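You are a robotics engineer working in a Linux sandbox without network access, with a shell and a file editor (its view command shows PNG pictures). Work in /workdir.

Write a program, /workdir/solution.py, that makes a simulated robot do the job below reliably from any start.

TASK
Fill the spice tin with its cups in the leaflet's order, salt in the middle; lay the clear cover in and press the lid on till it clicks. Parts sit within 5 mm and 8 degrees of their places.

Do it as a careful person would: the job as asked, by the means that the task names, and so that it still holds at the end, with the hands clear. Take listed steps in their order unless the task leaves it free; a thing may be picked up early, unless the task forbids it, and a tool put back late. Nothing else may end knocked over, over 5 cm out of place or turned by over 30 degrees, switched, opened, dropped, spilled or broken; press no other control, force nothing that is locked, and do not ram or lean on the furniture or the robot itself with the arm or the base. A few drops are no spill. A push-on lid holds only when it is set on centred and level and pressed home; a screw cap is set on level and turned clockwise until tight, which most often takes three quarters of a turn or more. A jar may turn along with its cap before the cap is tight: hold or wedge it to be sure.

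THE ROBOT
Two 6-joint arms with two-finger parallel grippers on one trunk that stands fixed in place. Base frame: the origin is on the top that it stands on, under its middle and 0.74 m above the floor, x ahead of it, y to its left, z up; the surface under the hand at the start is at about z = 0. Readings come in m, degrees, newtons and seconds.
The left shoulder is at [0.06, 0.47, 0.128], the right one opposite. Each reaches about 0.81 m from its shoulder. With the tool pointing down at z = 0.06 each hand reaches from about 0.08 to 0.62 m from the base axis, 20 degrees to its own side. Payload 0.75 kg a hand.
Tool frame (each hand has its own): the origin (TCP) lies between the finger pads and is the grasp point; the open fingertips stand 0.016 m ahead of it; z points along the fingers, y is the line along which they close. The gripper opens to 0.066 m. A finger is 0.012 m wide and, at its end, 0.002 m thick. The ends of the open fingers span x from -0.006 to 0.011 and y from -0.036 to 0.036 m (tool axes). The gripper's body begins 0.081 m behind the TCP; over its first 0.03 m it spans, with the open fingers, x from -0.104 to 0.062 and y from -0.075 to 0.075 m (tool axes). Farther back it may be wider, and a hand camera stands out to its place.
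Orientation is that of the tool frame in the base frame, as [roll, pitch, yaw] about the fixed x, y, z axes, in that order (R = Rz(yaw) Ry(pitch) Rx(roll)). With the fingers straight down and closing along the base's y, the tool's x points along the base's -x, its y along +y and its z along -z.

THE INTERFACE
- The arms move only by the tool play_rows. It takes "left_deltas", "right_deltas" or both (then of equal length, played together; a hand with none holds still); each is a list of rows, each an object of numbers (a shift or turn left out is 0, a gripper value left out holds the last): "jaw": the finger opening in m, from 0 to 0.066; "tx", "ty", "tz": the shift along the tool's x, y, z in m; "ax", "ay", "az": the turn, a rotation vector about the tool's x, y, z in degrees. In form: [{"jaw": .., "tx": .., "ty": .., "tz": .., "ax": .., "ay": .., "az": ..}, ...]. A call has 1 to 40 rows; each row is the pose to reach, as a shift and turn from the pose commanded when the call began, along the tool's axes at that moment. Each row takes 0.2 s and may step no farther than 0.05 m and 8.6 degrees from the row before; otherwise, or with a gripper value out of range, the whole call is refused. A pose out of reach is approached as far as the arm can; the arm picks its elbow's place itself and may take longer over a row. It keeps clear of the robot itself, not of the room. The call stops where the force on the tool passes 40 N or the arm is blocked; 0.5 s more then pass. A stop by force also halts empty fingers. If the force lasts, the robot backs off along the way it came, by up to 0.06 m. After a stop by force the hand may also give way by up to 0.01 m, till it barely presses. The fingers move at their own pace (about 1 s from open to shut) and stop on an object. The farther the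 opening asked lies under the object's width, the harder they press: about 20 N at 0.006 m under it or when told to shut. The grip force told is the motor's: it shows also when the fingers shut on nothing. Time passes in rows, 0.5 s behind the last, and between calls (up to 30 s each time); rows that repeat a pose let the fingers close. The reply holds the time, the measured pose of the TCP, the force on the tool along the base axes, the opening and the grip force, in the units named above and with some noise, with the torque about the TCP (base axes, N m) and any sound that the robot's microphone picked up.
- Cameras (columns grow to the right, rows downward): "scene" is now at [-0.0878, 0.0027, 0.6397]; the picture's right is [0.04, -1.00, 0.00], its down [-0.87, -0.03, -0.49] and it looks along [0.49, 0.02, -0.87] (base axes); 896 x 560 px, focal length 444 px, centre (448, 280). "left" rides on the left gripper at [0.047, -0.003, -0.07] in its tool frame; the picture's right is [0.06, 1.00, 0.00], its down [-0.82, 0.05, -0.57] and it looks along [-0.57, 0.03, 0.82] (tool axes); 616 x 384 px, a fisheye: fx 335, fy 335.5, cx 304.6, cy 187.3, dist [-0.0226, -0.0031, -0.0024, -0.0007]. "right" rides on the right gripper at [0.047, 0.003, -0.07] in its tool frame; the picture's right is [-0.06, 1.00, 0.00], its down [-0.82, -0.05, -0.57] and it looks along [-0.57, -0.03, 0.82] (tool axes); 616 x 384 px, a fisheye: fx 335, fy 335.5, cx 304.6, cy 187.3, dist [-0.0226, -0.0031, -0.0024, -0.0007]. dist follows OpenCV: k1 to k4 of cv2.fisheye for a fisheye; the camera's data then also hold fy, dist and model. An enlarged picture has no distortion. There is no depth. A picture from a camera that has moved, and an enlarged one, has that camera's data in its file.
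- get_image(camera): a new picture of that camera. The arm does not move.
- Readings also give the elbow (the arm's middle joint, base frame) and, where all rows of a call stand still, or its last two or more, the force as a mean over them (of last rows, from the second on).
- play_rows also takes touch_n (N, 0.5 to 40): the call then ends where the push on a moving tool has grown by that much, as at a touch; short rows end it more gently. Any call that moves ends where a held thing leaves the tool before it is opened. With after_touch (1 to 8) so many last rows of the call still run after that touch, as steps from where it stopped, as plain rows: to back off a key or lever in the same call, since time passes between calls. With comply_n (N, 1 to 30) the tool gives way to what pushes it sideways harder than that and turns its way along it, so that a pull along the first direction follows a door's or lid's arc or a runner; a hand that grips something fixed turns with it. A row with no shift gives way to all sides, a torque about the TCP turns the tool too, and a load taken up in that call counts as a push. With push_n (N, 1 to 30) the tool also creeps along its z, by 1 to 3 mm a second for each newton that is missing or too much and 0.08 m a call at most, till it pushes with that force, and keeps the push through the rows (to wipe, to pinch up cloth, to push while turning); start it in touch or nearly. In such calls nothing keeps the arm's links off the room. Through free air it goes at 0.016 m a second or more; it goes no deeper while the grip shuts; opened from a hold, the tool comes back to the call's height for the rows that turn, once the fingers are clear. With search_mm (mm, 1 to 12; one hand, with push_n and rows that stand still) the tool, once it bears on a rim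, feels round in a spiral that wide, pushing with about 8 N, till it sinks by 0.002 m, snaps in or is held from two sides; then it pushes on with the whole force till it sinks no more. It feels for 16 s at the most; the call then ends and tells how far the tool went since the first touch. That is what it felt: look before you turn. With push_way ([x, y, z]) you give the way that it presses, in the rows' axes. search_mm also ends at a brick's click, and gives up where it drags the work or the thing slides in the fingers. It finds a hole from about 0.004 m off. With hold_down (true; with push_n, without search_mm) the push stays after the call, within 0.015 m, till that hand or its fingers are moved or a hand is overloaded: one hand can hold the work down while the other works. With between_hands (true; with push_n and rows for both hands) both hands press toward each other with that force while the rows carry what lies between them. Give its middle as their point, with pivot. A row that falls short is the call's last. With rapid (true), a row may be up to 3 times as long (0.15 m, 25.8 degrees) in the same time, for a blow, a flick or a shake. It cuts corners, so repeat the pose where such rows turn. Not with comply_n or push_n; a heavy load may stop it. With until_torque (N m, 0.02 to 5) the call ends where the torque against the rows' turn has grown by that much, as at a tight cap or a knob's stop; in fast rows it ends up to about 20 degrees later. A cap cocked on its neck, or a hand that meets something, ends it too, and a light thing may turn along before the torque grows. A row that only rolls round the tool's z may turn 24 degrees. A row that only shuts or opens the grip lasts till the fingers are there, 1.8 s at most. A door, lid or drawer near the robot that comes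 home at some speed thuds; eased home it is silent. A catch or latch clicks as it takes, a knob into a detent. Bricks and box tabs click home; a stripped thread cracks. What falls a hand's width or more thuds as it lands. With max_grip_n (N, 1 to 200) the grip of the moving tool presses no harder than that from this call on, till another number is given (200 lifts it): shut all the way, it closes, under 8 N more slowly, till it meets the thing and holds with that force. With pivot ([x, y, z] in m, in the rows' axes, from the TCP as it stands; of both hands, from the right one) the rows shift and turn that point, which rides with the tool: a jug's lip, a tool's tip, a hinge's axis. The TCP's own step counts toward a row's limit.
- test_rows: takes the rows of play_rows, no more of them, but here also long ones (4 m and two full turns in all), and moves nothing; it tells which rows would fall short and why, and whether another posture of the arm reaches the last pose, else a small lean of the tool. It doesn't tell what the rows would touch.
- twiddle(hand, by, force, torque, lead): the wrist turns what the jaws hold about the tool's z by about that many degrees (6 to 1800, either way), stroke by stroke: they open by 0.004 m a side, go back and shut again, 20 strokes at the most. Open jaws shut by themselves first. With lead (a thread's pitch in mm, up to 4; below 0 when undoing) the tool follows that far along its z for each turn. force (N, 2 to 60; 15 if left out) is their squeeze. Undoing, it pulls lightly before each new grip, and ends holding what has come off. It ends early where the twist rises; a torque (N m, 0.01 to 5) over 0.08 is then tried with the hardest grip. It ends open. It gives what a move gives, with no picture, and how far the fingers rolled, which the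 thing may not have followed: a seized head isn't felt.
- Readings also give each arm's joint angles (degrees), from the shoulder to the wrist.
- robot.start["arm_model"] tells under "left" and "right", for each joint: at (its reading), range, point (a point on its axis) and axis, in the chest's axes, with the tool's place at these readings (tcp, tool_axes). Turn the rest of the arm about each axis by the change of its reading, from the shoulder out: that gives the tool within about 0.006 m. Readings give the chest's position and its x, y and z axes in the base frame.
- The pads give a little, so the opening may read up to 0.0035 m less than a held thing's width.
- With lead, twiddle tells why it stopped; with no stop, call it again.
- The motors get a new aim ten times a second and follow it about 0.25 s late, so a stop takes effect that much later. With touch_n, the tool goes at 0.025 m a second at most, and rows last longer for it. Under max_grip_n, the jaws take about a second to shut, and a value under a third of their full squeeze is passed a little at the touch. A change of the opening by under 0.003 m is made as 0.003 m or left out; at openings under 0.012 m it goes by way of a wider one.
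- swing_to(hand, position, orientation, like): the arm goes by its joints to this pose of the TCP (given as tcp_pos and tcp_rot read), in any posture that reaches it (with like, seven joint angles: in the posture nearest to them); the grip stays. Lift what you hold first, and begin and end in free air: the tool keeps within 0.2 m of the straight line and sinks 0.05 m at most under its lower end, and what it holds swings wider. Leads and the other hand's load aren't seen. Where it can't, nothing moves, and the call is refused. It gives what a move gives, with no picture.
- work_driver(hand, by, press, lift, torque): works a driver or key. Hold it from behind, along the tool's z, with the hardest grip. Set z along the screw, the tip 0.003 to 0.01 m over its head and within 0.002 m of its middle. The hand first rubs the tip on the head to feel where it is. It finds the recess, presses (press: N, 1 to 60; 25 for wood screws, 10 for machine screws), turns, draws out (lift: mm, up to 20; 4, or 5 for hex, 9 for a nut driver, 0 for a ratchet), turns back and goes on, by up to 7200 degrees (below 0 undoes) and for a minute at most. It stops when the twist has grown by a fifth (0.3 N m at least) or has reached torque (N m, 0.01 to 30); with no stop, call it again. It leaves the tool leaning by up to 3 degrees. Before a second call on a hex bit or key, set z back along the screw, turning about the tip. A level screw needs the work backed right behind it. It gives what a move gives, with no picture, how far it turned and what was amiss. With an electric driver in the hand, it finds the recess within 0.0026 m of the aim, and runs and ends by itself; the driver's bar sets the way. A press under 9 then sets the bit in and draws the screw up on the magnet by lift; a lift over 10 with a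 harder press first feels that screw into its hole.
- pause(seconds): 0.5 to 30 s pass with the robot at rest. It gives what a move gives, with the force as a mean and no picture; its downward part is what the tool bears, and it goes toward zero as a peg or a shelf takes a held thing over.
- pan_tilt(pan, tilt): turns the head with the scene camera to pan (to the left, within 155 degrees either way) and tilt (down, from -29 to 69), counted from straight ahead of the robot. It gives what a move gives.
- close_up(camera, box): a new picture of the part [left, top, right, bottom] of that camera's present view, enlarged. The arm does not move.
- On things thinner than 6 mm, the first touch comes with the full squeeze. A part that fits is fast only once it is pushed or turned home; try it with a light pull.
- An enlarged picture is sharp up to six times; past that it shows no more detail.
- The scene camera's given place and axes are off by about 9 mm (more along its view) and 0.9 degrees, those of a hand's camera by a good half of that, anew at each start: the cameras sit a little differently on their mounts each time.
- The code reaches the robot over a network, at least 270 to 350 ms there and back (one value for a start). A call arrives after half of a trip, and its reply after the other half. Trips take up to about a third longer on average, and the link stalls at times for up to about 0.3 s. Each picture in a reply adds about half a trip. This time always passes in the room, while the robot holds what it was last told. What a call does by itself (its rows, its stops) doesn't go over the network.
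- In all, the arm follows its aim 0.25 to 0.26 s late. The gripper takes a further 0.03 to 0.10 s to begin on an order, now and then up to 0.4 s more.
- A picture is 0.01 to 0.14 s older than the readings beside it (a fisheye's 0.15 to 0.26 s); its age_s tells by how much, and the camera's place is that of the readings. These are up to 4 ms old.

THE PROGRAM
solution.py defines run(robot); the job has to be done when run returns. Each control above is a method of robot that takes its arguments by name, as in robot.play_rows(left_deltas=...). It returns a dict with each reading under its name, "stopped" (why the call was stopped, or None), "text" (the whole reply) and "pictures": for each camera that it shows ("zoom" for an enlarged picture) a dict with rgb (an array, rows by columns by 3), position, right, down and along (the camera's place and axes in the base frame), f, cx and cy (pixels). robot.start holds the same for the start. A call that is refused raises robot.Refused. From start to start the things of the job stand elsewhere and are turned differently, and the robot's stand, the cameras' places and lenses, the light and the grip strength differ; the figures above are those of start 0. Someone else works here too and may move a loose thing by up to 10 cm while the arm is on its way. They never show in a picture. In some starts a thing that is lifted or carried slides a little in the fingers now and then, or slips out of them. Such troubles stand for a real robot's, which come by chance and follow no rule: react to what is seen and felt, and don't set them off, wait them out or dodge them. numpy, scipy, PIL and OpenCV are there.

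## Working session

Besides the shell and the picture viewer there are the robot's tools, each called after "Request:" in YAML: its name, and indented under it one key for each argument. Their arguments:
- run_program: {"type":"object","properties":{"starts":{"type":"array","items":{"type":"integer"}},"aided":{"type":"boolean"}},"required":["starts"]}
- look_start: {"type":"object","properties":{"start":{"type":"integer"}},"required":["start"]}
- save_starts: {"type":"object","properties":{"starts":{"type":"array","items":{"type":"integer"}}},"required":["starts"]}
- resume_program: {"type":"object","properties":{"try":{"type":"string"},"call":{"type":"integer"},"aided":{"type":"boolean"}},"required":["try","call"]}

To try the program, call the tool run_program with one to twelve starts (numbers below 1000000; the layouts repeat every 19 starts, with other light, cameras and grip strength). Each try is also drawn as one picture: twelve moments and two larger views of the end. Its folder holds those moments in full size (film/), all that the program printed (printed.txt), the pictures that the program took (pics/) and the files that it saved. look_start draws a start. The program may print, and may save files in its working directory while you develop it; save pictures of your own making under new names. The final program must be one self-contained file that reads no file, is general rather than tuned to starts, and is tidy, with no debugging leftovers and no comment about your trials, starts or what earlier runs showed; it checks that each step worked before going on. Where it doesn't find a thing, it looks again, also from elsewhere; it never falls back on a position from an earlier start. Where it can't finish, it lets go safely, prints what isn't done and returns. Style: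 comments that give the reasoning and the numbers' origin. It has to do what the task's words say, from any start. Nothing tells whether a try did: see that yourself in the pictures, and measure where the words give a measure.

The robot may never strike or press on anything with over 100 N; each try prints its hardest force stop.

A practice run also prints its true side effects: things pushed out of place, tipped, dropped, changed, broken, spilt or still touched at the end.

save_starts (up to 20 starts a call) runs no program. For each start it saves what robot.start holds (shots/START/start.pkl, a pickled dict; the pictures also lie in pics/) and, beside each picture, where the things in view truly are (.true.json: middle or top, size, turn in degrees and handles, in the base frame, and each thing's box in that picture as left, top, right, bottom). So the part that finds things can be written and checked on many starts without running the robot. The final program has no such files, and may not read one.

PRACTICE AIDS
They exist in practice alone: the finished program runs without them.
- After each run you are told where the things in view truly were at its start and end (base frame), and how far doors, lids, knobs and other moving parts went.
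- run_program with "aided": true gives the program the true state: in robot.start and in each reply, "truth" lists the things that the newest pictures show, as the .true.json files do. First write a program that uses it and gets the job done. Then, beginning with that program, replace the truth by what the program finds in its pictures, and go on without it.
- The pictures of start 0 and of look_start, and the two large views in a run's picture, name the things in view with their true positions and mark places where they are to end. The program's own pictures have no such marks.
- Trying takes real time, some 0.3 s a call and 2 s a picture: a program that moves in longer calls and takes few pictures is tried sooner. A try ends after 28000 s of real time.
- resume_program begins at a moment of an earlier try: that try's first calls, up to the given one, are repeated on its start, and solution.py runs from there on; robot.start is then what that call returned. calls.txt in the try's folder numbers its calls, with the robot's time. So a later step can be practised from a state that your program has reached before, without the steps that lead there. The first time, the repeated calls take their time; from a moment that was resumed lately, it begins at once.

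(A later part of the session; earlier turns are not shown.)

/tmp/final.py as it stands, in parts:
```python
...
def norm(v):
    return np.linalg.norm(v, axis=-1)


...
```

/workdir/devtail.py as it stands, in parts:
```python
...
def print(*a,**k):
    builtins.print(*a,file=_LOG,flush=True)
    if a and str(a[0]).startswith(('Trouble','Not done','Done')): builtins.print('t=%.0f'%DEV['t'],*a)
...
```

Request:
run_program:
  starts: [105,106,107,108,109,110,111,112,113,114,115,116]

```text
start 105: the program ran to its end; ended at 574 s after 328 calls; force stops 0; side effects: none; picture: runs/040_start105/film.png
truly, at the start (base frame, m): round spice tin middle [0.315, -0.027, 0.043], turned 81.0 degrees; salt cup middle [0.264, -0.316, 0.031], turned -102.0 degrees; turmeric cup middle [0.274, 0.264, 0.031], turned -17.0 degrees; chilli cup middle [0.477, -0.055, 0.031], turned -90.0 degrees; oregano cup middle [0.179, -0.226, 0.019], turned 129.0 degrees; coriander cup middle [0.477, 0.033, 0.031], turned -90.0 degrees; peppercorn cup middle [0.186, 0.177, 0.025], turned 94.0 degrees; cumin cup middle [0.477, -0.143, 0.031], turned -90.0 degrees; clear cover middle [0.413, 0.177, 0.021], turned -90.0 degrees; spice tin lid middle [0.413, -0.287, 0.029], turned -90.0 degrees; dark wooden board middle [0.365, -0.055, 0.006], turned -90.0 degrees; spice tin leaflet middle [0.625, -0.055, 0.133], turned -90.0 degrees; red napkin middle [0.356, 0.435, 0.021], its own corners [[0.315, 0.456, 0.001], [0.341, 0.335, 0.003], [0.331, 0.495, 0.03], [0.366, 0.523, 0.001]], 20% lying open
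truly, at the end (base frame, m): round spice tin middle [0.315, -0.026, 0.043], turned 81.0 degrees; salt cup middle [0.314, -0.028, 0.035], turned 39.0 degrees; turmeric cup middle [0.366, -0.058, 0.035], turned 2.0 degrees; chilli cup middle [0.367, 0.001, 0.035], turned -120.0 degrees; oregano cup middle [0.315, 0.031, 0.035], turned -167.0 degrees; coriander cup middle [0.264, 0.003, 0.035], turned 105.0 degrees; peppercorn cup middle [0.264, -0.056, 0.035], turned 85.0 degrees; cumin cup middle [0.315, -0.086, 0.035], turned -143.0 degrees; clear cover middle [0.315, -0.026, 0.063], turned 145.0 degrees; spice tin lid middle [0.315, -0.026, 0.084], turned 60.0 degrees; red napkin middle [0.356, 0.435, 0.021], its own corners [[0.315, 0.456, 0.001], [0.341, 0.335, 0.003], [0.331, 0.495, 0.03], [0.366, 0.523, 0.001]], 20% lying open; red tape gun middle [0.159, 0.716, 0.029], turned 10.0 degrees
Done: the cups, the cover and the lid are in their places.

start 106: the program ran to its end; ended at 703 s after 402 calls; force stops 0; side effects: none; picture: runs/040_start106/film.png
truly, at the start (base frame, m): round spice tin middle [0.267, 0.043, 0.043], turned -90.0 degrees; salt cup middle [0.201, -0.288, 0.031], turned 92.0 degrees; turmeric cup middle [0.205, 0.317, 0.031], turned 105.0 degrees; chilli cup middle [0.406, 0.051, 0.031], turned 87.0 degrees; oregano cup middle [0.149, -0.118, 0.029], turned 74.0 degrees; coriander cup middle [0.424, 0.132, 0.031], turned -90.0 degrees; peppercorn cup middle [0.219, 0.211, 0.031], turned 115.0 degrees; cumin cup middle [0.425, -0.044, 0.031], turned -90.0 degrees; clear cover middle [0.36, 0.275, 0.021], turned -90.0 degrees; spice tin lid middle [0.361, -0.189, 0.029], turned -90.0 degrees; red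 napkin middle [0.306, 0.535, 0.021], its own corners [[0.265, 0.555, 0.001], [0.291, 0.435, 0.003], [0.281, 0.595, 0.03], [0.316, 0.623, 0.001]], 20% lying open; dark wooden board middle [0.312, 0.043, 0.006], turned -90.0 degrees; spice tin leaflet middle [0.575, 0.045, 0.133], turned -90.0 degrees
truly, at the end (base frame, m): round spice tin middle [0.268, 0.044, 0.043], turned -90.0 degrees; salt cup middle [0.266, 0.044, 0.035], turned 171.0 degrees; turmeric cup middle [0.319, 0.013, 0.035], turned 24.0 degrees; chilli cup middle [0.318, 0.072, 0.035], turned 123.0 degrees; oregano cup middle [0.267, 0.102, 0.035], turned 7.0 degrees; coriander cup middle [0.217, 0.072, 0.035], turned 106.0 degrees; peppercorn cup middle [0.216, 0.014, 0.035], turned 29.0 degrees; cumin cup middle [0.267, -0.015, 0.035], turned -114.0 degrees; clear cover middle [0.269, 0.043, 0.063], turned -9.0 degrees; spice tin lid middle [0.268, 0.044, 0.084], turned 5.0 degrees; red napkin middle [0.306, 0.535, 0.021], its own corners [[0.265, 0.555, 0.001], [0.291, 0.435, 0.003], [0.281, 0.595, 0.03], [0.316, 0.623, 0.001]], 20% lying open
Trouble: the left arm was stopped in row 7 (left hand): the held thing left the tool; the commanded pose is now the measured one
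Trouble: the left arm was stopped in row 5 (left hand): the held thing left the tool; the commanded pose is now the measured one
Done: the cups, the cover and the lid are in their places.

start 107: the program ran to its end; ended at 635 s after 380 calls; force stops 0; side effects: none; picture: runs/040_start107/film.png
truly, at the start (base frame, m): round spice tin middle [0.32, -0.055, 0.043], turned -90.0 degrees; salt cup middle [0.234, -0.372, 0.031], turned 15.0 degrees; turmeric cup middle [0.259, 0.255, 0.031], turned 121.0 degrees; chilli cup middle [0.477, -0.055, 0.031], turned -90.0 degrees; oregano cup middle [0.161, -0.121, 0.019], turned -155.0 degrees; coriander cup middle [0.477, 0.033, 0.031], turned -90.0 degrees; peppercorn cup middle [0.174, 0.035, 0.019], turned -165.0 degrees; cumin cup middle [0.477, -0.143, 0.031], turned -90.0 degrees; clear cover middle [0.413, 0.177, 0.021], turned -90.0 degrees; spice tin lid middle [0.413, -0.287, 0.029], turned -90.0 degrees; dark wooden board middle [0.365, -0.055, 0.006], turned -90.0 degrees; spice tin leaflet middle [0.625, -0.055, 0.133], turned -90.0 degrees; red napkin middle [0.356, 0.435, 0.021], its own corners [[0.315, 0.455, 0.001], [0.341, 0.335, 0.003], [0.331, 0.495, 0.03], [0.366, 0.523, 0.001]], 20% lying open
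truly, at the end (base frame, m): round spice tin middle [0.32, -0.055, 0.043], turned -90.0 degrees; salt cup middle [0.319, -0.055, 0.035], turned 30.0 degrees; turmeric cup middle [0.37, -0.086, 0.035], turned 90.0 degrees; chilli cup middle [0.368, -0.025, 0.035], turned -90.0 degrees; oregano cup middle [0.32, 0.004, 0.035], turned 158.0 degrees; coriander cup middle [0.269, -0.025, 0.035], turned -77.0 degrees; peppercorn cup middle [0.269, -0.083, 0.035], turned -136.0 degrees; cumin cup middle [0.319, -0.115, 0.035], turned -156.0 degrees; clear cover middle [0.319, -0.056, 0.063], turned -80.0 degrees; spice tin lid middle [0.32, -0.055, 0.084], turned -55.0 degrees; red napkin middle [0.356, 0.435, 0.021], its own corners [[0.315, 0.455, 0.001], [0.341, 0.335, 0.003], [0.331, 0.495, 0.03], [0.366, 0.523, 0.001]], 20% lying open; red tape gun middle [0.159, 0.716, 0.029], turned 10.0 degrees
Trouble: the salt is not where it was
Trouble: the right arm was stopped in row 6 (right hand): the held thing left the tool; the commanded pose is now the measured one
Done: the cups, the cover and the lid are in their places.

start 108: the program ran to its end; ended at 601 s after 330 calls; force stops 0; side effects: none; picture: runs/040_start108/film.png
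truly, at the start (base frame, m): round spice tin middle [0.27, -0.005, 0.043], turned -90.0 degrees; salt cup middle [0.187, -0.337, 0.031], turned -106.0 degrees; turmeric cup middle [0.201, 0.346, 0.028], turned -89.0 degrees; chilli cup middle [0.427, -0.005, 0.031], turned -90.0 degrees; oregano cup middle [0.145, -0.209, 0.027], turned 122.0 degrees; coriander cup middle [0.427, 0.083, 0.031], turned -90.0 degrees; peppercorn cup middle [0.189, 0.195, 0.031], turned -46.0 degrees; cumin cup middle [0.427, -0.093, 0.031], turned -90.0 degrees; clear cover middle [0.363, 0.227, 0.021], turned -90.0 degrees; spice tin lid middle [0.363, -0.237, 0.029], turned -90.0 degrees; dark wooden board middle [0.315, -0.005, 0.006], turned -90.0 degrees; spice tin leaflet middle [0.575, -0.005, 0.133], turned -90.0 degrees; red napkin middle [0.306, 0.485, 0.021], its own corners [[0.265, 0.505, 0.001], [0.291, 0.385, 0.003], [0.281, 0.545, 0.03], [0.316, 0.573, 0.001]], 20% lying open
truly, at the end (base frame, m): round spice tin middle [0.271, -0.003, 0.043], turned -91.0 degrees; salt cup middle [0.271, -0.003, 0.035], turned -91.0 degrees; turmeric cup middle [0.321, -0.032, 0.035], turned 132.0 degrees; chilli cup middle [0.322, 0.027, 0.035], turned -155.0 degrees; oregano cup middle [0.271, 0.054, 0.035], turned 57.0 degrees; coriander cup middle [0.22, 0.027, 0.035], turned -29.0 degrees; peppercorn cup middle [0.219, -0.032, 0.035], turned -106.0 degrees; cumin cup middle [0.27, -0.062, 0.035], turned -154.0 degrees; clear cover middle [0.272, -0.003, 0.063], turned 0.0 degrees; spice tin lid middle [0.271, -0.003, 0.084], turned -70.0 degrees; red napkin middle [0.306, 0.485, 0.021], its own corners [[0.265, 0.505, 0.001], [0.291, 0.385, 0.003], [0.281, 0.545,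 0.03], [0.316, 0.573, 0.001]], 20% lying open; red tape gun middle [0.109, 0.766, 0.029], turned 10.0 degrees
Trouble: the salt is not where it was
Done: the cups, the cover and the lid are in their places.

start 109: the program ran to its end; ended at 566 s after 342 calls; force stops 0; side effects: none; picture: runs/040_start109/film.png
truly, at the start (base frame, m): round spice tin middle [0.32, -0.055, 0.043], turned -90.0 degrees; salt cup middle [0.264, -0.359, 0.031], turned 82.0 degrees; turmeric cup middle [0.176, 0.109, 0.019], turned -6.0 degrees; chilli cup middle [0.477, -0.055, 0.031], turned -90.0 degrees; oregano cup middle [0.223, -0.203, 0.031], turned -14.0 degrees; coriander cup middle [0.477, 0.033, 0.031], turned -90.0 degrees; peppercorn cup middle [0.258, 0.16, 0.031], turned -12.0 degrees; cumin cup middle [0.477, -0.143, 0.031], turned -90.0 degrees; clear cover middle [0.413, 0.177, 0.021], turned -90.0 degrees; spice tin lid middle [0.413, -0.287, 0.029], turned -90.0 degrees; dark wooden board middle [0.365, -0.055, 0.006], turned -90.0 degrees; red napkin middle [0.356, 0.435, 0.021], its own corners [[0.315, 0.455, 0.001], [0.341, 0.335, 0.003], [0.331, 0.495, 0.03], [0.366, 0.523, 0.001]], 20% lying open; spice tin leaflet middle [0.629, -0.083, 0.133], turned -90.0 degrees
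truly, at the end (base frame, m): round spice tin middle [0.318, -0.057, 0.043], turned -89.0 degrees; salt cup middle [0.319, -0.057, 0.035], turned 92.0 degrees; turmeric cup middle [0.368, -0.087, 0.035], turned 50.0 degrees; chilli cup middle [0.369, -0.026, 0.035], turned -114.0 degrees; oregano cup middle [0.314, 0.002, 0.035], turned 62.0 degrees; coriander cup middle [0.266, -0.028, 0.035], turned -13.0 degrees; peppercorn cup middle [0.267, -0.087, 0.035], turned 84.0 degrees; cumin cup middle [0.318, -0.116, 0.035], turned -154.0 degrees; clear cover middle [0.318, -0.057, 0.063], turned -150.0 degrees; spice tin lid middle [0.318, -0.057, 0.084], turned -55.0 degrees; red napkin middle [0.356, 0.435, 0.021], its own corners [[0.315, 0.455, 0.001], [0.341, 0.335, 0.003], [0.331, 0.495, 0.03], [0.366, 0.523, 0.001]], 20% lying open; red tape gun middle [0.159, 0.716, 0.029], turned 10.0 degrees
Done: the cups, the cover and the lid are in their places.

start 110: the program ran to its end; ended at 827 s after 453 calls; force stops 0; side effects: none; picture: runs/040_start110/film.png
truly, at the start (base frame, m): round spice tin middle [0.316, -0.06, 0.043], turned -91.0 degrees; salt cup middle [0.21, -0.385, 0.031], turned -7.0 degrees; turmeric cup middle [0.193, 0.265, 0.027], turned -90.0 degrees; chilli cup middle [0.473, -0.061, 0.031], turned -91.0 degrees; oregano cup middle [0.245, -0.215, 0.031], turned -145.0 degrees; coriander cup middle [0.462, 0.025, 0.031], turned 171.0 degrees; peppercorn cup middle [0.228, 0.111, 0.031], turned 24.0 degrees; cumin cup middle [0.472, -0.149, 0.031], turned -91.0 degrees; clear cover middle [0.411, 0.171, 0.021], turned -91.0 degrees; spice tin lid middle [0.406, -0.293, 0.029], turned -91.0 degrees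; dark wooden board middle [0.361, -0.06, 0.006], turned -91.0 degrees; spice tin leaflet middle [0.631, -0.068, 0.133], turned -91.0 degrees; red napkin middle [0.356, 0.435, 0.021], its own corners [[0.315, 0.456, 0.001], [0.341, 0.335, 0.003], [0.331, 0.495, 0.03], [0.366, 0.523, 0.001]], 20% lying open
truly, at the end (base frame, m): round spice tin middle [0.316, -0.06, 0.043], turned -90.0 degrees; salt cup middle [0.316, -0.059, 0.035], turned -9.0 degrees; turmeric cup middle [0.367, -0.089, 0.035], turned 25.0 degrees; chilli cup middle [0.366, -0.031, 0.035], turned -151.0 degrees; oregano cup middle [0.315, 0.0, 0.035], turned -71.0 degrees; coriander cup middle [0.264, -0.028, 0.035], turned -54.0 degrees; peppercorn cup middle [0.263, -0.088, 0.035], turned 104.0 degrees; cumin cup middle [0.316, -0.115, 0.035], turned -156.0 degrees; clear cover middle [0.315, -0.059, 0.063], turned -65.0 degrees; spice tin lid middle [0.316, -0.06, 0.084], turned -57.0 degrees; red napkin middle [0.356, 0.435, 0.021], its own corners [[0.315, 0.456, 0.001], [0.341, 0.335, 0.003], [0.331, 0.495, 0.03], [0.366, 0.523, 0.001]], 20% lying open; red tape gun middle [0.159, 0.716, 0.029], turned 10.0 degrees
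Trouble: the right arm was stopped in row 9 (right hand): the held thing left the tool; the commanded pose is now the measured one
Trouble: the coriander is not where it was
Done: the cups, the cover and the lid are in their places.

start 111: the program ran to its end; ended at 683 s after 396 calls; force stops 0; side effects: none; picture: runs/040_start111/film.png
truly, at the start (base frame, m): round spice tin middle [0.27, -0.005, 0.043], turned -90.0 degrees; salt cup middle [0.143, -0.254, 0.026], turned 19.0 degrees; turmeric cup middle [0.117, 0.205, 0.019], turned 155.0 degrees; chilli cup middle [0.427, -0.005, 0.031], turned -90.0 degrees; oregano cup middle [0.145, -0.153, 0.027], turned -70.0 degrees; coriander cup middle [0.427, 0.083, 0.031], turned -90.0 degrees; peppercorn cup middle [0.198, 0.314, 0.031], turned 124.0 degrees; cumin cup middle [0.427, -0.093, 0.031], turned -90.0 degrees; clear cover middle [0.363, 0.227, 0.021], turned -90.0 degrees; spice tin lid middle [0.363, -0.237, 0.029], turned -90.0 degrees; red napkin middle [0.306, 0.485, 0.021], its own corners [[0.265, 0.505, 0.001], [0.291, 0.385, 0.003], [0.281, 0.545, 0.03], [0.316, 0.573, 0.001]], 20% lying open
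truly, at the end (base frame, m): round spice tin middle [0.274, -0.007, 0.043], turned -89.0 degrees; salt cup middle [0.274, -0.007, 0.035], turned -101.0 degrees; turmeric cup middle [0.325, -0.034, 0.035], turned -142.0 degrees; chilli cup middle [0.323, 0.026, 0.035], turned -149.0 degrees; oregano cup middle [0.272, 0.052, 0.035], turned -145.0 degrees; coriander cup middle [0.221, 0.021, 0.035], turned -24.0 degrees; peppercorn cup middle [0.225, -0.037, 0.035], turned 143.0 degrees; cumin cup middle [0.275, -0.065, 0.035], turned -155.0 degrees; clear cover middle [0.274, -0.007, 0.063], turned 0.0 degrees; spice tin lid middle [0.274, -0.007, 0.084], turned 56.0 degrees; red napkin middle [0.306, 0.485, 0.021], its own corners [[0.265, 0.505, 0.001], [0.291, 0.385, 0.003], [0.281, 0.545, 0.03], [0.316, 0.573, 0.001]], 20% lying open; red tape gun middle [0.109, 0.766, 0.029], turned 10.0 degrees
Trouble: the oregano is not where it was
Done: the cups, the cover and the lid are in their places.

start 112: the program ran to its end; ended at 529 s after 317 calls; force stops 0; side effects: none; picture: runs/040_start112/film.png
truly, at the start (base frame, m): round spice tin middle [0.32, -0.055, 0.043], turned -90.0 degrees; salt cup middle [0.229, -0.359, 0.031], turned 87.0 degrees; turmeric cup middle [0.175, 0.045, 0.019], turned 143.0 degrees; chilli cup middle [0.477, -0.055, 0.031], turned -90.0 degrees; oregano cup middle [0.165, -0.095, 0.019], turned 11.0 degrees; coriander cup middle [0.477, 0.033, 0.031], turned -90.0 degrees; peppercorn cup middle [0.161, 0.148, 0.019], turned 65.0 degrees; cumin cup middle [0.477, -0.143, 0.031], turned -90.0 degrees; clear cover middle [0.333, 0.197, 0.021], turned 1.0 degrees; spice tin lid middle [0.413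, -0.287, 0.029], turned -90.0 degrees; dark wooden board middle [0.365, -0.055, 0.006], turned -90.0 degrees; spice tin leaflet middle [0.632, -0.022, 0.133], turned -90.0 degrees; red napkin middle [0.356, 0.435, 0.021], its own corners [[0.315, 0.455, 0.001], [0.341, 0.335, 0.003], [0.331, 0.495, 0.03], [0.366, 0.523, 0.001]], 20% lying open
truly, at the end (base frame, m): round spice tin middle [0.32, -0.054, 0.043], turned -90.0 degrees; salt cup middle [0.32, -0.054, 0.035], turned 62.0 degrees; turmeric cup middle [0.371, -0.085, 0.035], turned -136.0 degrees; chilli cup middle [0.371, -0.024, 0.035], turned -149.0 degrees; oregano cup middle [0.32, 0.004, 0.035], turned -13.0 degrees; coriander cup middle [0.269, -0.024, 0.035], turned -11.0 degrees; peppercorn cup middle [0.269, -0.083, 0.035], turned 136.0 degrees; cumin cup middle [0.32, -0.114, 0.035], turned -158.0 degrees; clear cover middle [0.32, -0.055, 0.063], turned 31.0 degrees; spice tin lid middle [0.32, -0.054, 0.084], turned -55.0 degrees; red napkin middle [0.356, 0.435, 0.021], its own corners [[0.315, 0.455, 0.001], [0.341, 0.335, 0.003], [0.331, 0.495, 0.03], [0.366, 0.523, 0.001]], 20% lying open; red tape gun middle [0.159, 0.716, 0.029], turned 10.0 degrees
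Done: the cups, the cover and the lid are in their places.

start 113: the program ran to its end; ended at 632 s after 356 calls; force stops 0; side effects: none; picture: runs/040_start113/film.png
truly, at the start (base frame, m): round spice tin middle [0.32, -0.055, 0.043], turned -90.0 degrees; salt cup middle [0.175, -0.073, 0.019], turned 95.0 degrees; turmeric cup middle [0.19, 0.253, 0.026], turned -100.0 degrees; chilli cup middle [0.477, -0.055, 0.031], turned -90.0 degrees; oregano cup middle [0.215, -0.342, 0.031], turned 135.0 degrees; coriander cup middle [0.477, 0.033, 0.031], turned -90.0 degrees; peppercorn cup middle [0.278, 0.301, 0.026], turned 17.0 degrees; cumin cup middle [0.477, -0.143, 0.031], turned -90.0 degrees; clear cover middle [0.413, 0.177, 0.021], turned -90.0 degrees; spice tin lid middle [0.413, -0.287, 0.029], turned -90.0 degrees; dark wooden board middle [0.365, -0.055, 0.006], turned -90.0 degrees; red napkin middle [0.356, 0.435, 0.021], its own corners [[0.315, 0.456, 0.001], [0.341, 0.335, 0.003], [0.331, 0.495, 0.03], [0.366, 0.523, 0.001]], 20% lying open; spice tin leaflet middle [0.628, -0.072, 0.133], turned -90.0 degrees
truly, at the end (base frame, m): round spice tin middle [0.319, -0.056, 0.043], turned -90.0 degrees; salt cup middle [0.32, -0.056, 0.035], turned 95.0 degrees; turmeric cup middle [0.37, -0.085, 0.035], turned 10.0 degrees; chilli cup middle [0.37, -0.025, 0.035], turned -108.0 degrees; oregano cup middle [0.318, 0.003, 0.035], turned -45.0 degrees; coriander cup middle [0.268, -0.026, 0.035], turned -13.0 degrees; peppercorn cup middle [0.269, -0.084, 0.035], turned 159.0 degrees; cumin cup middle [0.319, -0.114, 0.035], turned -144.0 degrees; clear cover middle [0.32, -0.055, 0.063], turned -150.0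 degrees; spice tin lid middle [0.319, -0.056, 0.084], turned -55.0 degrees; red napkin middle [0.356, 0.435, 0.021], its own corners [[0.315, 0.456, 0.001], [0.341, 0.335, 0.003], [0.331, 0.495, 0.03], [0.366, 0.523, 0.001]], 20% lying open; red tape gun middle [0.159, 0.716, 0.029], turned 10.0 degrees
Trouble: the chilli is not where it was
Done: the cups, the cover and the lid are in their places.

start 114: the program ran to its end; ended at 606 s after 334 calls; force stops 0; side effects: none; picture: runs/040_start114/film.png
truly, at the start (base frame, m): round spice tin middle [0.32, -0.005, 0.043], turned -90.0 degrees; salt cup middle [0.186, -0.249, 0.025], turned 154.0 degrees; turmeric cup middle [0.223, 0.32, 0.031], turned 165.0 degrees; chilli cup middle [0.477, -0.005, 0.031], turned -90.0 degrees; oregano cup middle [0.196, -0.156, 0.027], turned 119.0 degrees; coriander cup middle [0.477, 0.083, 0.031], turned -90.0 degrees; peppercorn cup middle [0.198, 0.157, 0.027], turned 71.0 degrees; cumin cup middle [0.465, -0.084, 0.031], turned -13.0 degrees; clear cover middle [0.429, 0.279, 0.021], turned -90.0 degrees; spice tin lid middle [0.413, -0.237, 0.029], turned -90.0 degrees; dark wooden board middle [0.365, -0.005, 0.006], turned -90.0 degrees; spice tin leaflet middle [0.625, -0.005, 0.133], turned -90.0 degrees; red napkin middle [0.356, 0.485, 0.021], its own corners [[0.315, 0.506, 0.001], [0.341, 0.385, 0.003], [0.331, 0.545, 0.03], [0.366, 0.573, 0.001]], 20% lying open
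truly, at the end (base frame, m): round spice tin middle [0.321, -0.003, 0.043], turned -90.0 degrees; salt cup middle [0.321, -0.003, 0.035], turned 20.0 degrees; turmeric cup middle [0.372, -0.033, 0.035], turned 80.0 degrees; chilli cup middle [0.372, 0.027, 0.035], turned -149.0 degrees; oregano cup middle [0.32, 0.054, 0.035], turned 56.0 degrees; coriander cup middle [0.27, 0.027, 0.035], turned 105.0 degrees; peppercorn cup middle [0.269, -0.031, 0.035], turned 60.0 degrees; cumin cup middle [0.319, -0.062, 0.035], turned -92.0 degrees; clear cover middle [0.321, -0.002, 0.063], turned -139.0 degrees; spice tin lid middle [0.321, -0.003, 0.084], turned -20.0 degrees; red napkin middle [0.356, 0.485, 0.021], its own corners [[0.315, 0.506, 0.001], [0.341, 0.385, 0.003], [0.331, 0.545, 0.03], [0.366, 0.573, 0.001]], 20% lying open; red tape gun middle [0.159, 0.766, 0.029], turned 10.0 degrees
Done: the cups, the cover and the lid are in their places.

start 115: the program ran to its end; ended at 725 s after 410 calls; force stops 0; side effects: none; picture: runs/040_start115/film.png
truly, at the start (base frame, m): round spice tin middle [0.22, -0.005, 0.043], turned -90.0 degrees; salt cup middle [0.061, -0.161, 0.019], turned 135.0 degrees; turmeric cup middle [0.135, 0.282, 0.031], turned 87.0 degrees; chilli cup middle [0.377, -0.005, 0.031], turned -90.0 degrees; oregano cup middle [0.095, -0.303, 0.027], turned -176.0 degrees; coriander cup middle [0.377, 0.083, 0.031], turned -90.0 degrees; peppercorn cup middle [0.064, 0.153, 0.019], turned 12.0 degrees; cumin cup middle [0.377, -0.093, 0.031], turned -90.0 degrees; clear cover middle [0.313, 0.227, 0.021], turned -90.0 degrees; spice tin lid middle [0.277, -0.298, 0.029], turned -92.0 degrees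; dark wooden board middle [0.265, -0.005, 0.006], turned -90.0 degrees; spice tin leaflet middle [0.525, -0.005, 0.133], turned -90.0 degrees; red napkin middle [0.256, 0.485, 0.021], its own corners [[0.215, 0.505, 0.001], [0.241, 0.385, 0.003], [0.231, 0.545, 0.03], [0.266, 0.573, 0.001]], 20% lying open
truly, at the end (base frame, m): round spice tin middle [0.221, 0.0, 0.043], turned -90.0 degrees; salt cup middle [0.221, 0.001, 0.035], turned 124.0 degrees; turmeric cup middle [0.272, -0.03, 0.035], turned 118.0 degrees; chilli cup middle [0.272, 0.03, 0.035], turned -25.0 degrees; oregano cup middle [0.218, 0.059, 0.035], turned 75.0 degrees; coriander cup middle [0.17, 0.031, 0.035], turned 71.0 degrees; peppercorn cup middle [0.17, -0.028, 0.035], turned -8.0 degrees; cumin cup middle [0.221, -0.059, 0.035], turned -150.0 degrees; clear cover middle [0.221, 0.0, 0.063], turned -88.0 degrees; spice tin lid middle [0.221, 0.0, 0.084], turned 43.0 degrees; red napkin middle [0.256, 0.485, 0.021], its own corners [[0.215, 0.505, 0.001], [0.241, 0.385, 0.003], [0.231, 0.545, 0.03], [0.266, 0.573, 0.001]], 20% lying open; red tape gun middle [0.059, 0.766, 0.029], turned 10.0 degrees
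Trouble: the salt has slipped out of the fingers
Trouble: the salt is not where it was
Done: the cups, the cover and the lid are in their places.

start 116: the program ran to its end; ended at 582 s after 344 calls; force stops 0; side effects: none; picture: runs/040_start116/film.png
truly, at the start (base frame, m): round spice tin middle [0.32, 0.045, 0.043], turned -90.0 degrees; salt cup middle [0.171, -0.2, 0.019], turned 16.0 degrees; turmeric cup middle [0.192, 0.328, 0.026], turned 36.0 degrees; chilli cup middle [0.474, 0.032, 0.031], turned 85.0 degrees; oregano cup middle [0.216, -0.112, 0.031], turned 53.0 degrees; coriander cup middle [0.477, 0.133, 0.031], turned -90.0 degrees; peppercorn cup middle [0.233, 0.22, 0.031], turned -14.0 degrees; cumin cup middle [0.477, -0.043, 0.031], turned -90.0 degrees; clear cover middle [0.413, 0.277, 0.021], turned -90.0 degrees; spice tin lid middle [0.413, -0.187, 0.029], turned -90.0 degrees; dark wooden board middle [0.365, 0.045, 0.006], turned -90.0 degrees; spice tin leaflet middle [0.625, 0.045, 0.133], turned -90.0 degrees; red napkin middle [0.356, 0.535, 0.021], its own corners [[0.315, 0.555, 0.001], [0.341, 0.435, 0.003], [0.331, 0.595, 0.03], [0.366, 0.623, 0.001]], 20% lying open
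truly, at the end (base frame, m): round spice tin middle [0.322, 0.049, 0.043], turned -90.0 degrees; salt cup middle [0.32, 0.05, 0.035], turned -55.0 degrees; turmeric cup middle [0.372, 0.019, 0.035], turned 160.0 degrees; chilli cup middle [0.372, 0.077, 0.035], turned -180.0 degrees; oregano cup middle [0.322, 0.106, 0.035], turned 45.0 degrees; coriander cup middle [0.27, 0.079, 0.035], turned 6.0 degrees; peppercorn cup middle [0.269, 0.021, 0.035], turned -84.0 degrees; cumin cup middle [0.32, -0.009, 0.035], turned -131.0 degrees; clear cover middle [0.322, 0.049, 0.063], turned -100.0 degrees; spice tin lid middle [0.322, 0.049, 0.084], turned -31.0 degrees; red napkin middle [0.356, 0.535, 0.021], its own corners [[0.315, 0.555, 0.001], [0.341, 0.435, 0.003], [0.331, 0.595, 0.03], [0.366, 0.623, 0.001]], 20% lying open
Done: the cups, the cover and the lid are in their places.
```

```bash
cd /workdir && ls runs/040_start110 runs/040_start110/film; cat > chk.py <<'E'
import sys,numpy as np
# start yaw(tin turn since start) tin salt turmeric chilli oregano coriander peppercorn cumin cover lid  (mm)
ANG=[None,-30,30,90,150,-150,-90]
for l in open(sys.argv[1]):
    v=list(map(float,l.split())); s,yaw=v[:2]; P=np.array(v[2:]).reshape(-1,2); d=P[1:]-P[0]
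    g=np.array([[0,0] if a is None else 58.7*np.array([np.cos(np.radians(a+yaw)),np.sin(np.radians(a+yaw))]) for a in ANG+[None,None]])
    e=np.linalg.norm(d-g,axis=1); print(int(s),np.round(e,1),'max %.1f'%e.max())
E
cat > e040.txt <<'E'
105 0 315 -26 314 -28 366 -58 367 1 315 31 264 3 264 -56 315 -86 315 -26 315 -26
106 0 268 44 266 44 319 13 318 72 267 102 217 72 216 14 267 -15 269 43 268 44
107 0 320 -55 319 -55 370 -86 368 -25 320 4 269 -25 269 -83 319 -115 319 -56 320 -55
108 -1 271 -3 271 -3 321 -32 322 27 271 54 220 27 219 -32 270 -62 272 -3 271 -3
109 1 318 -57 319 -57 368 -87 369 -26 314 2 266 -28 267 -87 318 -116 318 -57 318 -57
110 0 316 -60 316 -59 367 -89 366 -31 315 0 264 -28 263 -88 316 -115 315 -59 316 -60
111 1 274 -7 274 -7 325 -34 323 26 272 52 221 21 225 -37 275 -65 274 -7 274 -7
112 0 320 -54 320 -54 371 -85 371 -24 320 4 269 -24 269 -83 320 -114 320 -55 320 -54
113 0 319 -56 320 -56 370 -85 370 -25 318 3 268 -26 269 -84 319 -114 320 -55 319 -56
114 0 321 -3 321 -3 372 -33 372 27 320 54 270 27 269 -31 319 -62 321 -2 321 -3
115 0 221 0 221 1 272 -30 272 30 218 59 170 31 170 -28 221 -59 221 0 221 0
116 0 322 49 320 50 372 19 372 77 322 106 270 79 269 21 320 -9 322 49 322 49
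E
python chk.py e040.txt
```

```text
runs/040_start110:
calls.txt
film
film.png
pics
printed.txt
solution.py

runs/040_start110/film:
00_0s.png
01_38s.png
02_88s.png
03_122s.png
04_174s.png
05_263s.png
06_354s.png
07_524s.png
08_558s.png
09_652s.png
10_766s.png
11_827s.png
105 [2.2 2.7 2.6 1.7 0.4 0.7 1.3 0.  0. ] max 2.7
106 [2.  1.7 1.6 1.2 1.4 1.3 1.  1.4 0. ] max 2.0
107 [1.  1.8 2.9 0.3 0.7 1.4 1.6 1.4 0. ] max 2.9
108 [0.  1.3 1.6 2.  0.7 0.9 0.3 1.  0. ] max 2.0
109 [1.  2.  1.  3.  0.9 0.7 1.1 0.  0. ] max 3.0
110 [1.  0.4 0.9 1.6 2.9 2.6 3.7 1.4 0. ] max 3.7
111 [0.  1.5 3.1 1.  1.7 1.3 0.7 0.  0. ] max 3.1
112 [0.  1.7 0.7 0.7 0.7 0.4 1.3 1.  0. ] max 1.7
113 [1.  0.4 1.7 1.  0.7 1.6 0.7 1.4 0. ] max 1.7
114 [0.  0.7 0.7 2.  0.7 1.8 2.  1.  0. ] max 2.0
115 [1.  0.7 0.7 3.  1.7 1.4 0.3 0.  0. ] max 3.0
116 [2.2 1.1 1.6 1.7 1.3 2.6 2.1 0.  0. ] max 2.6
```

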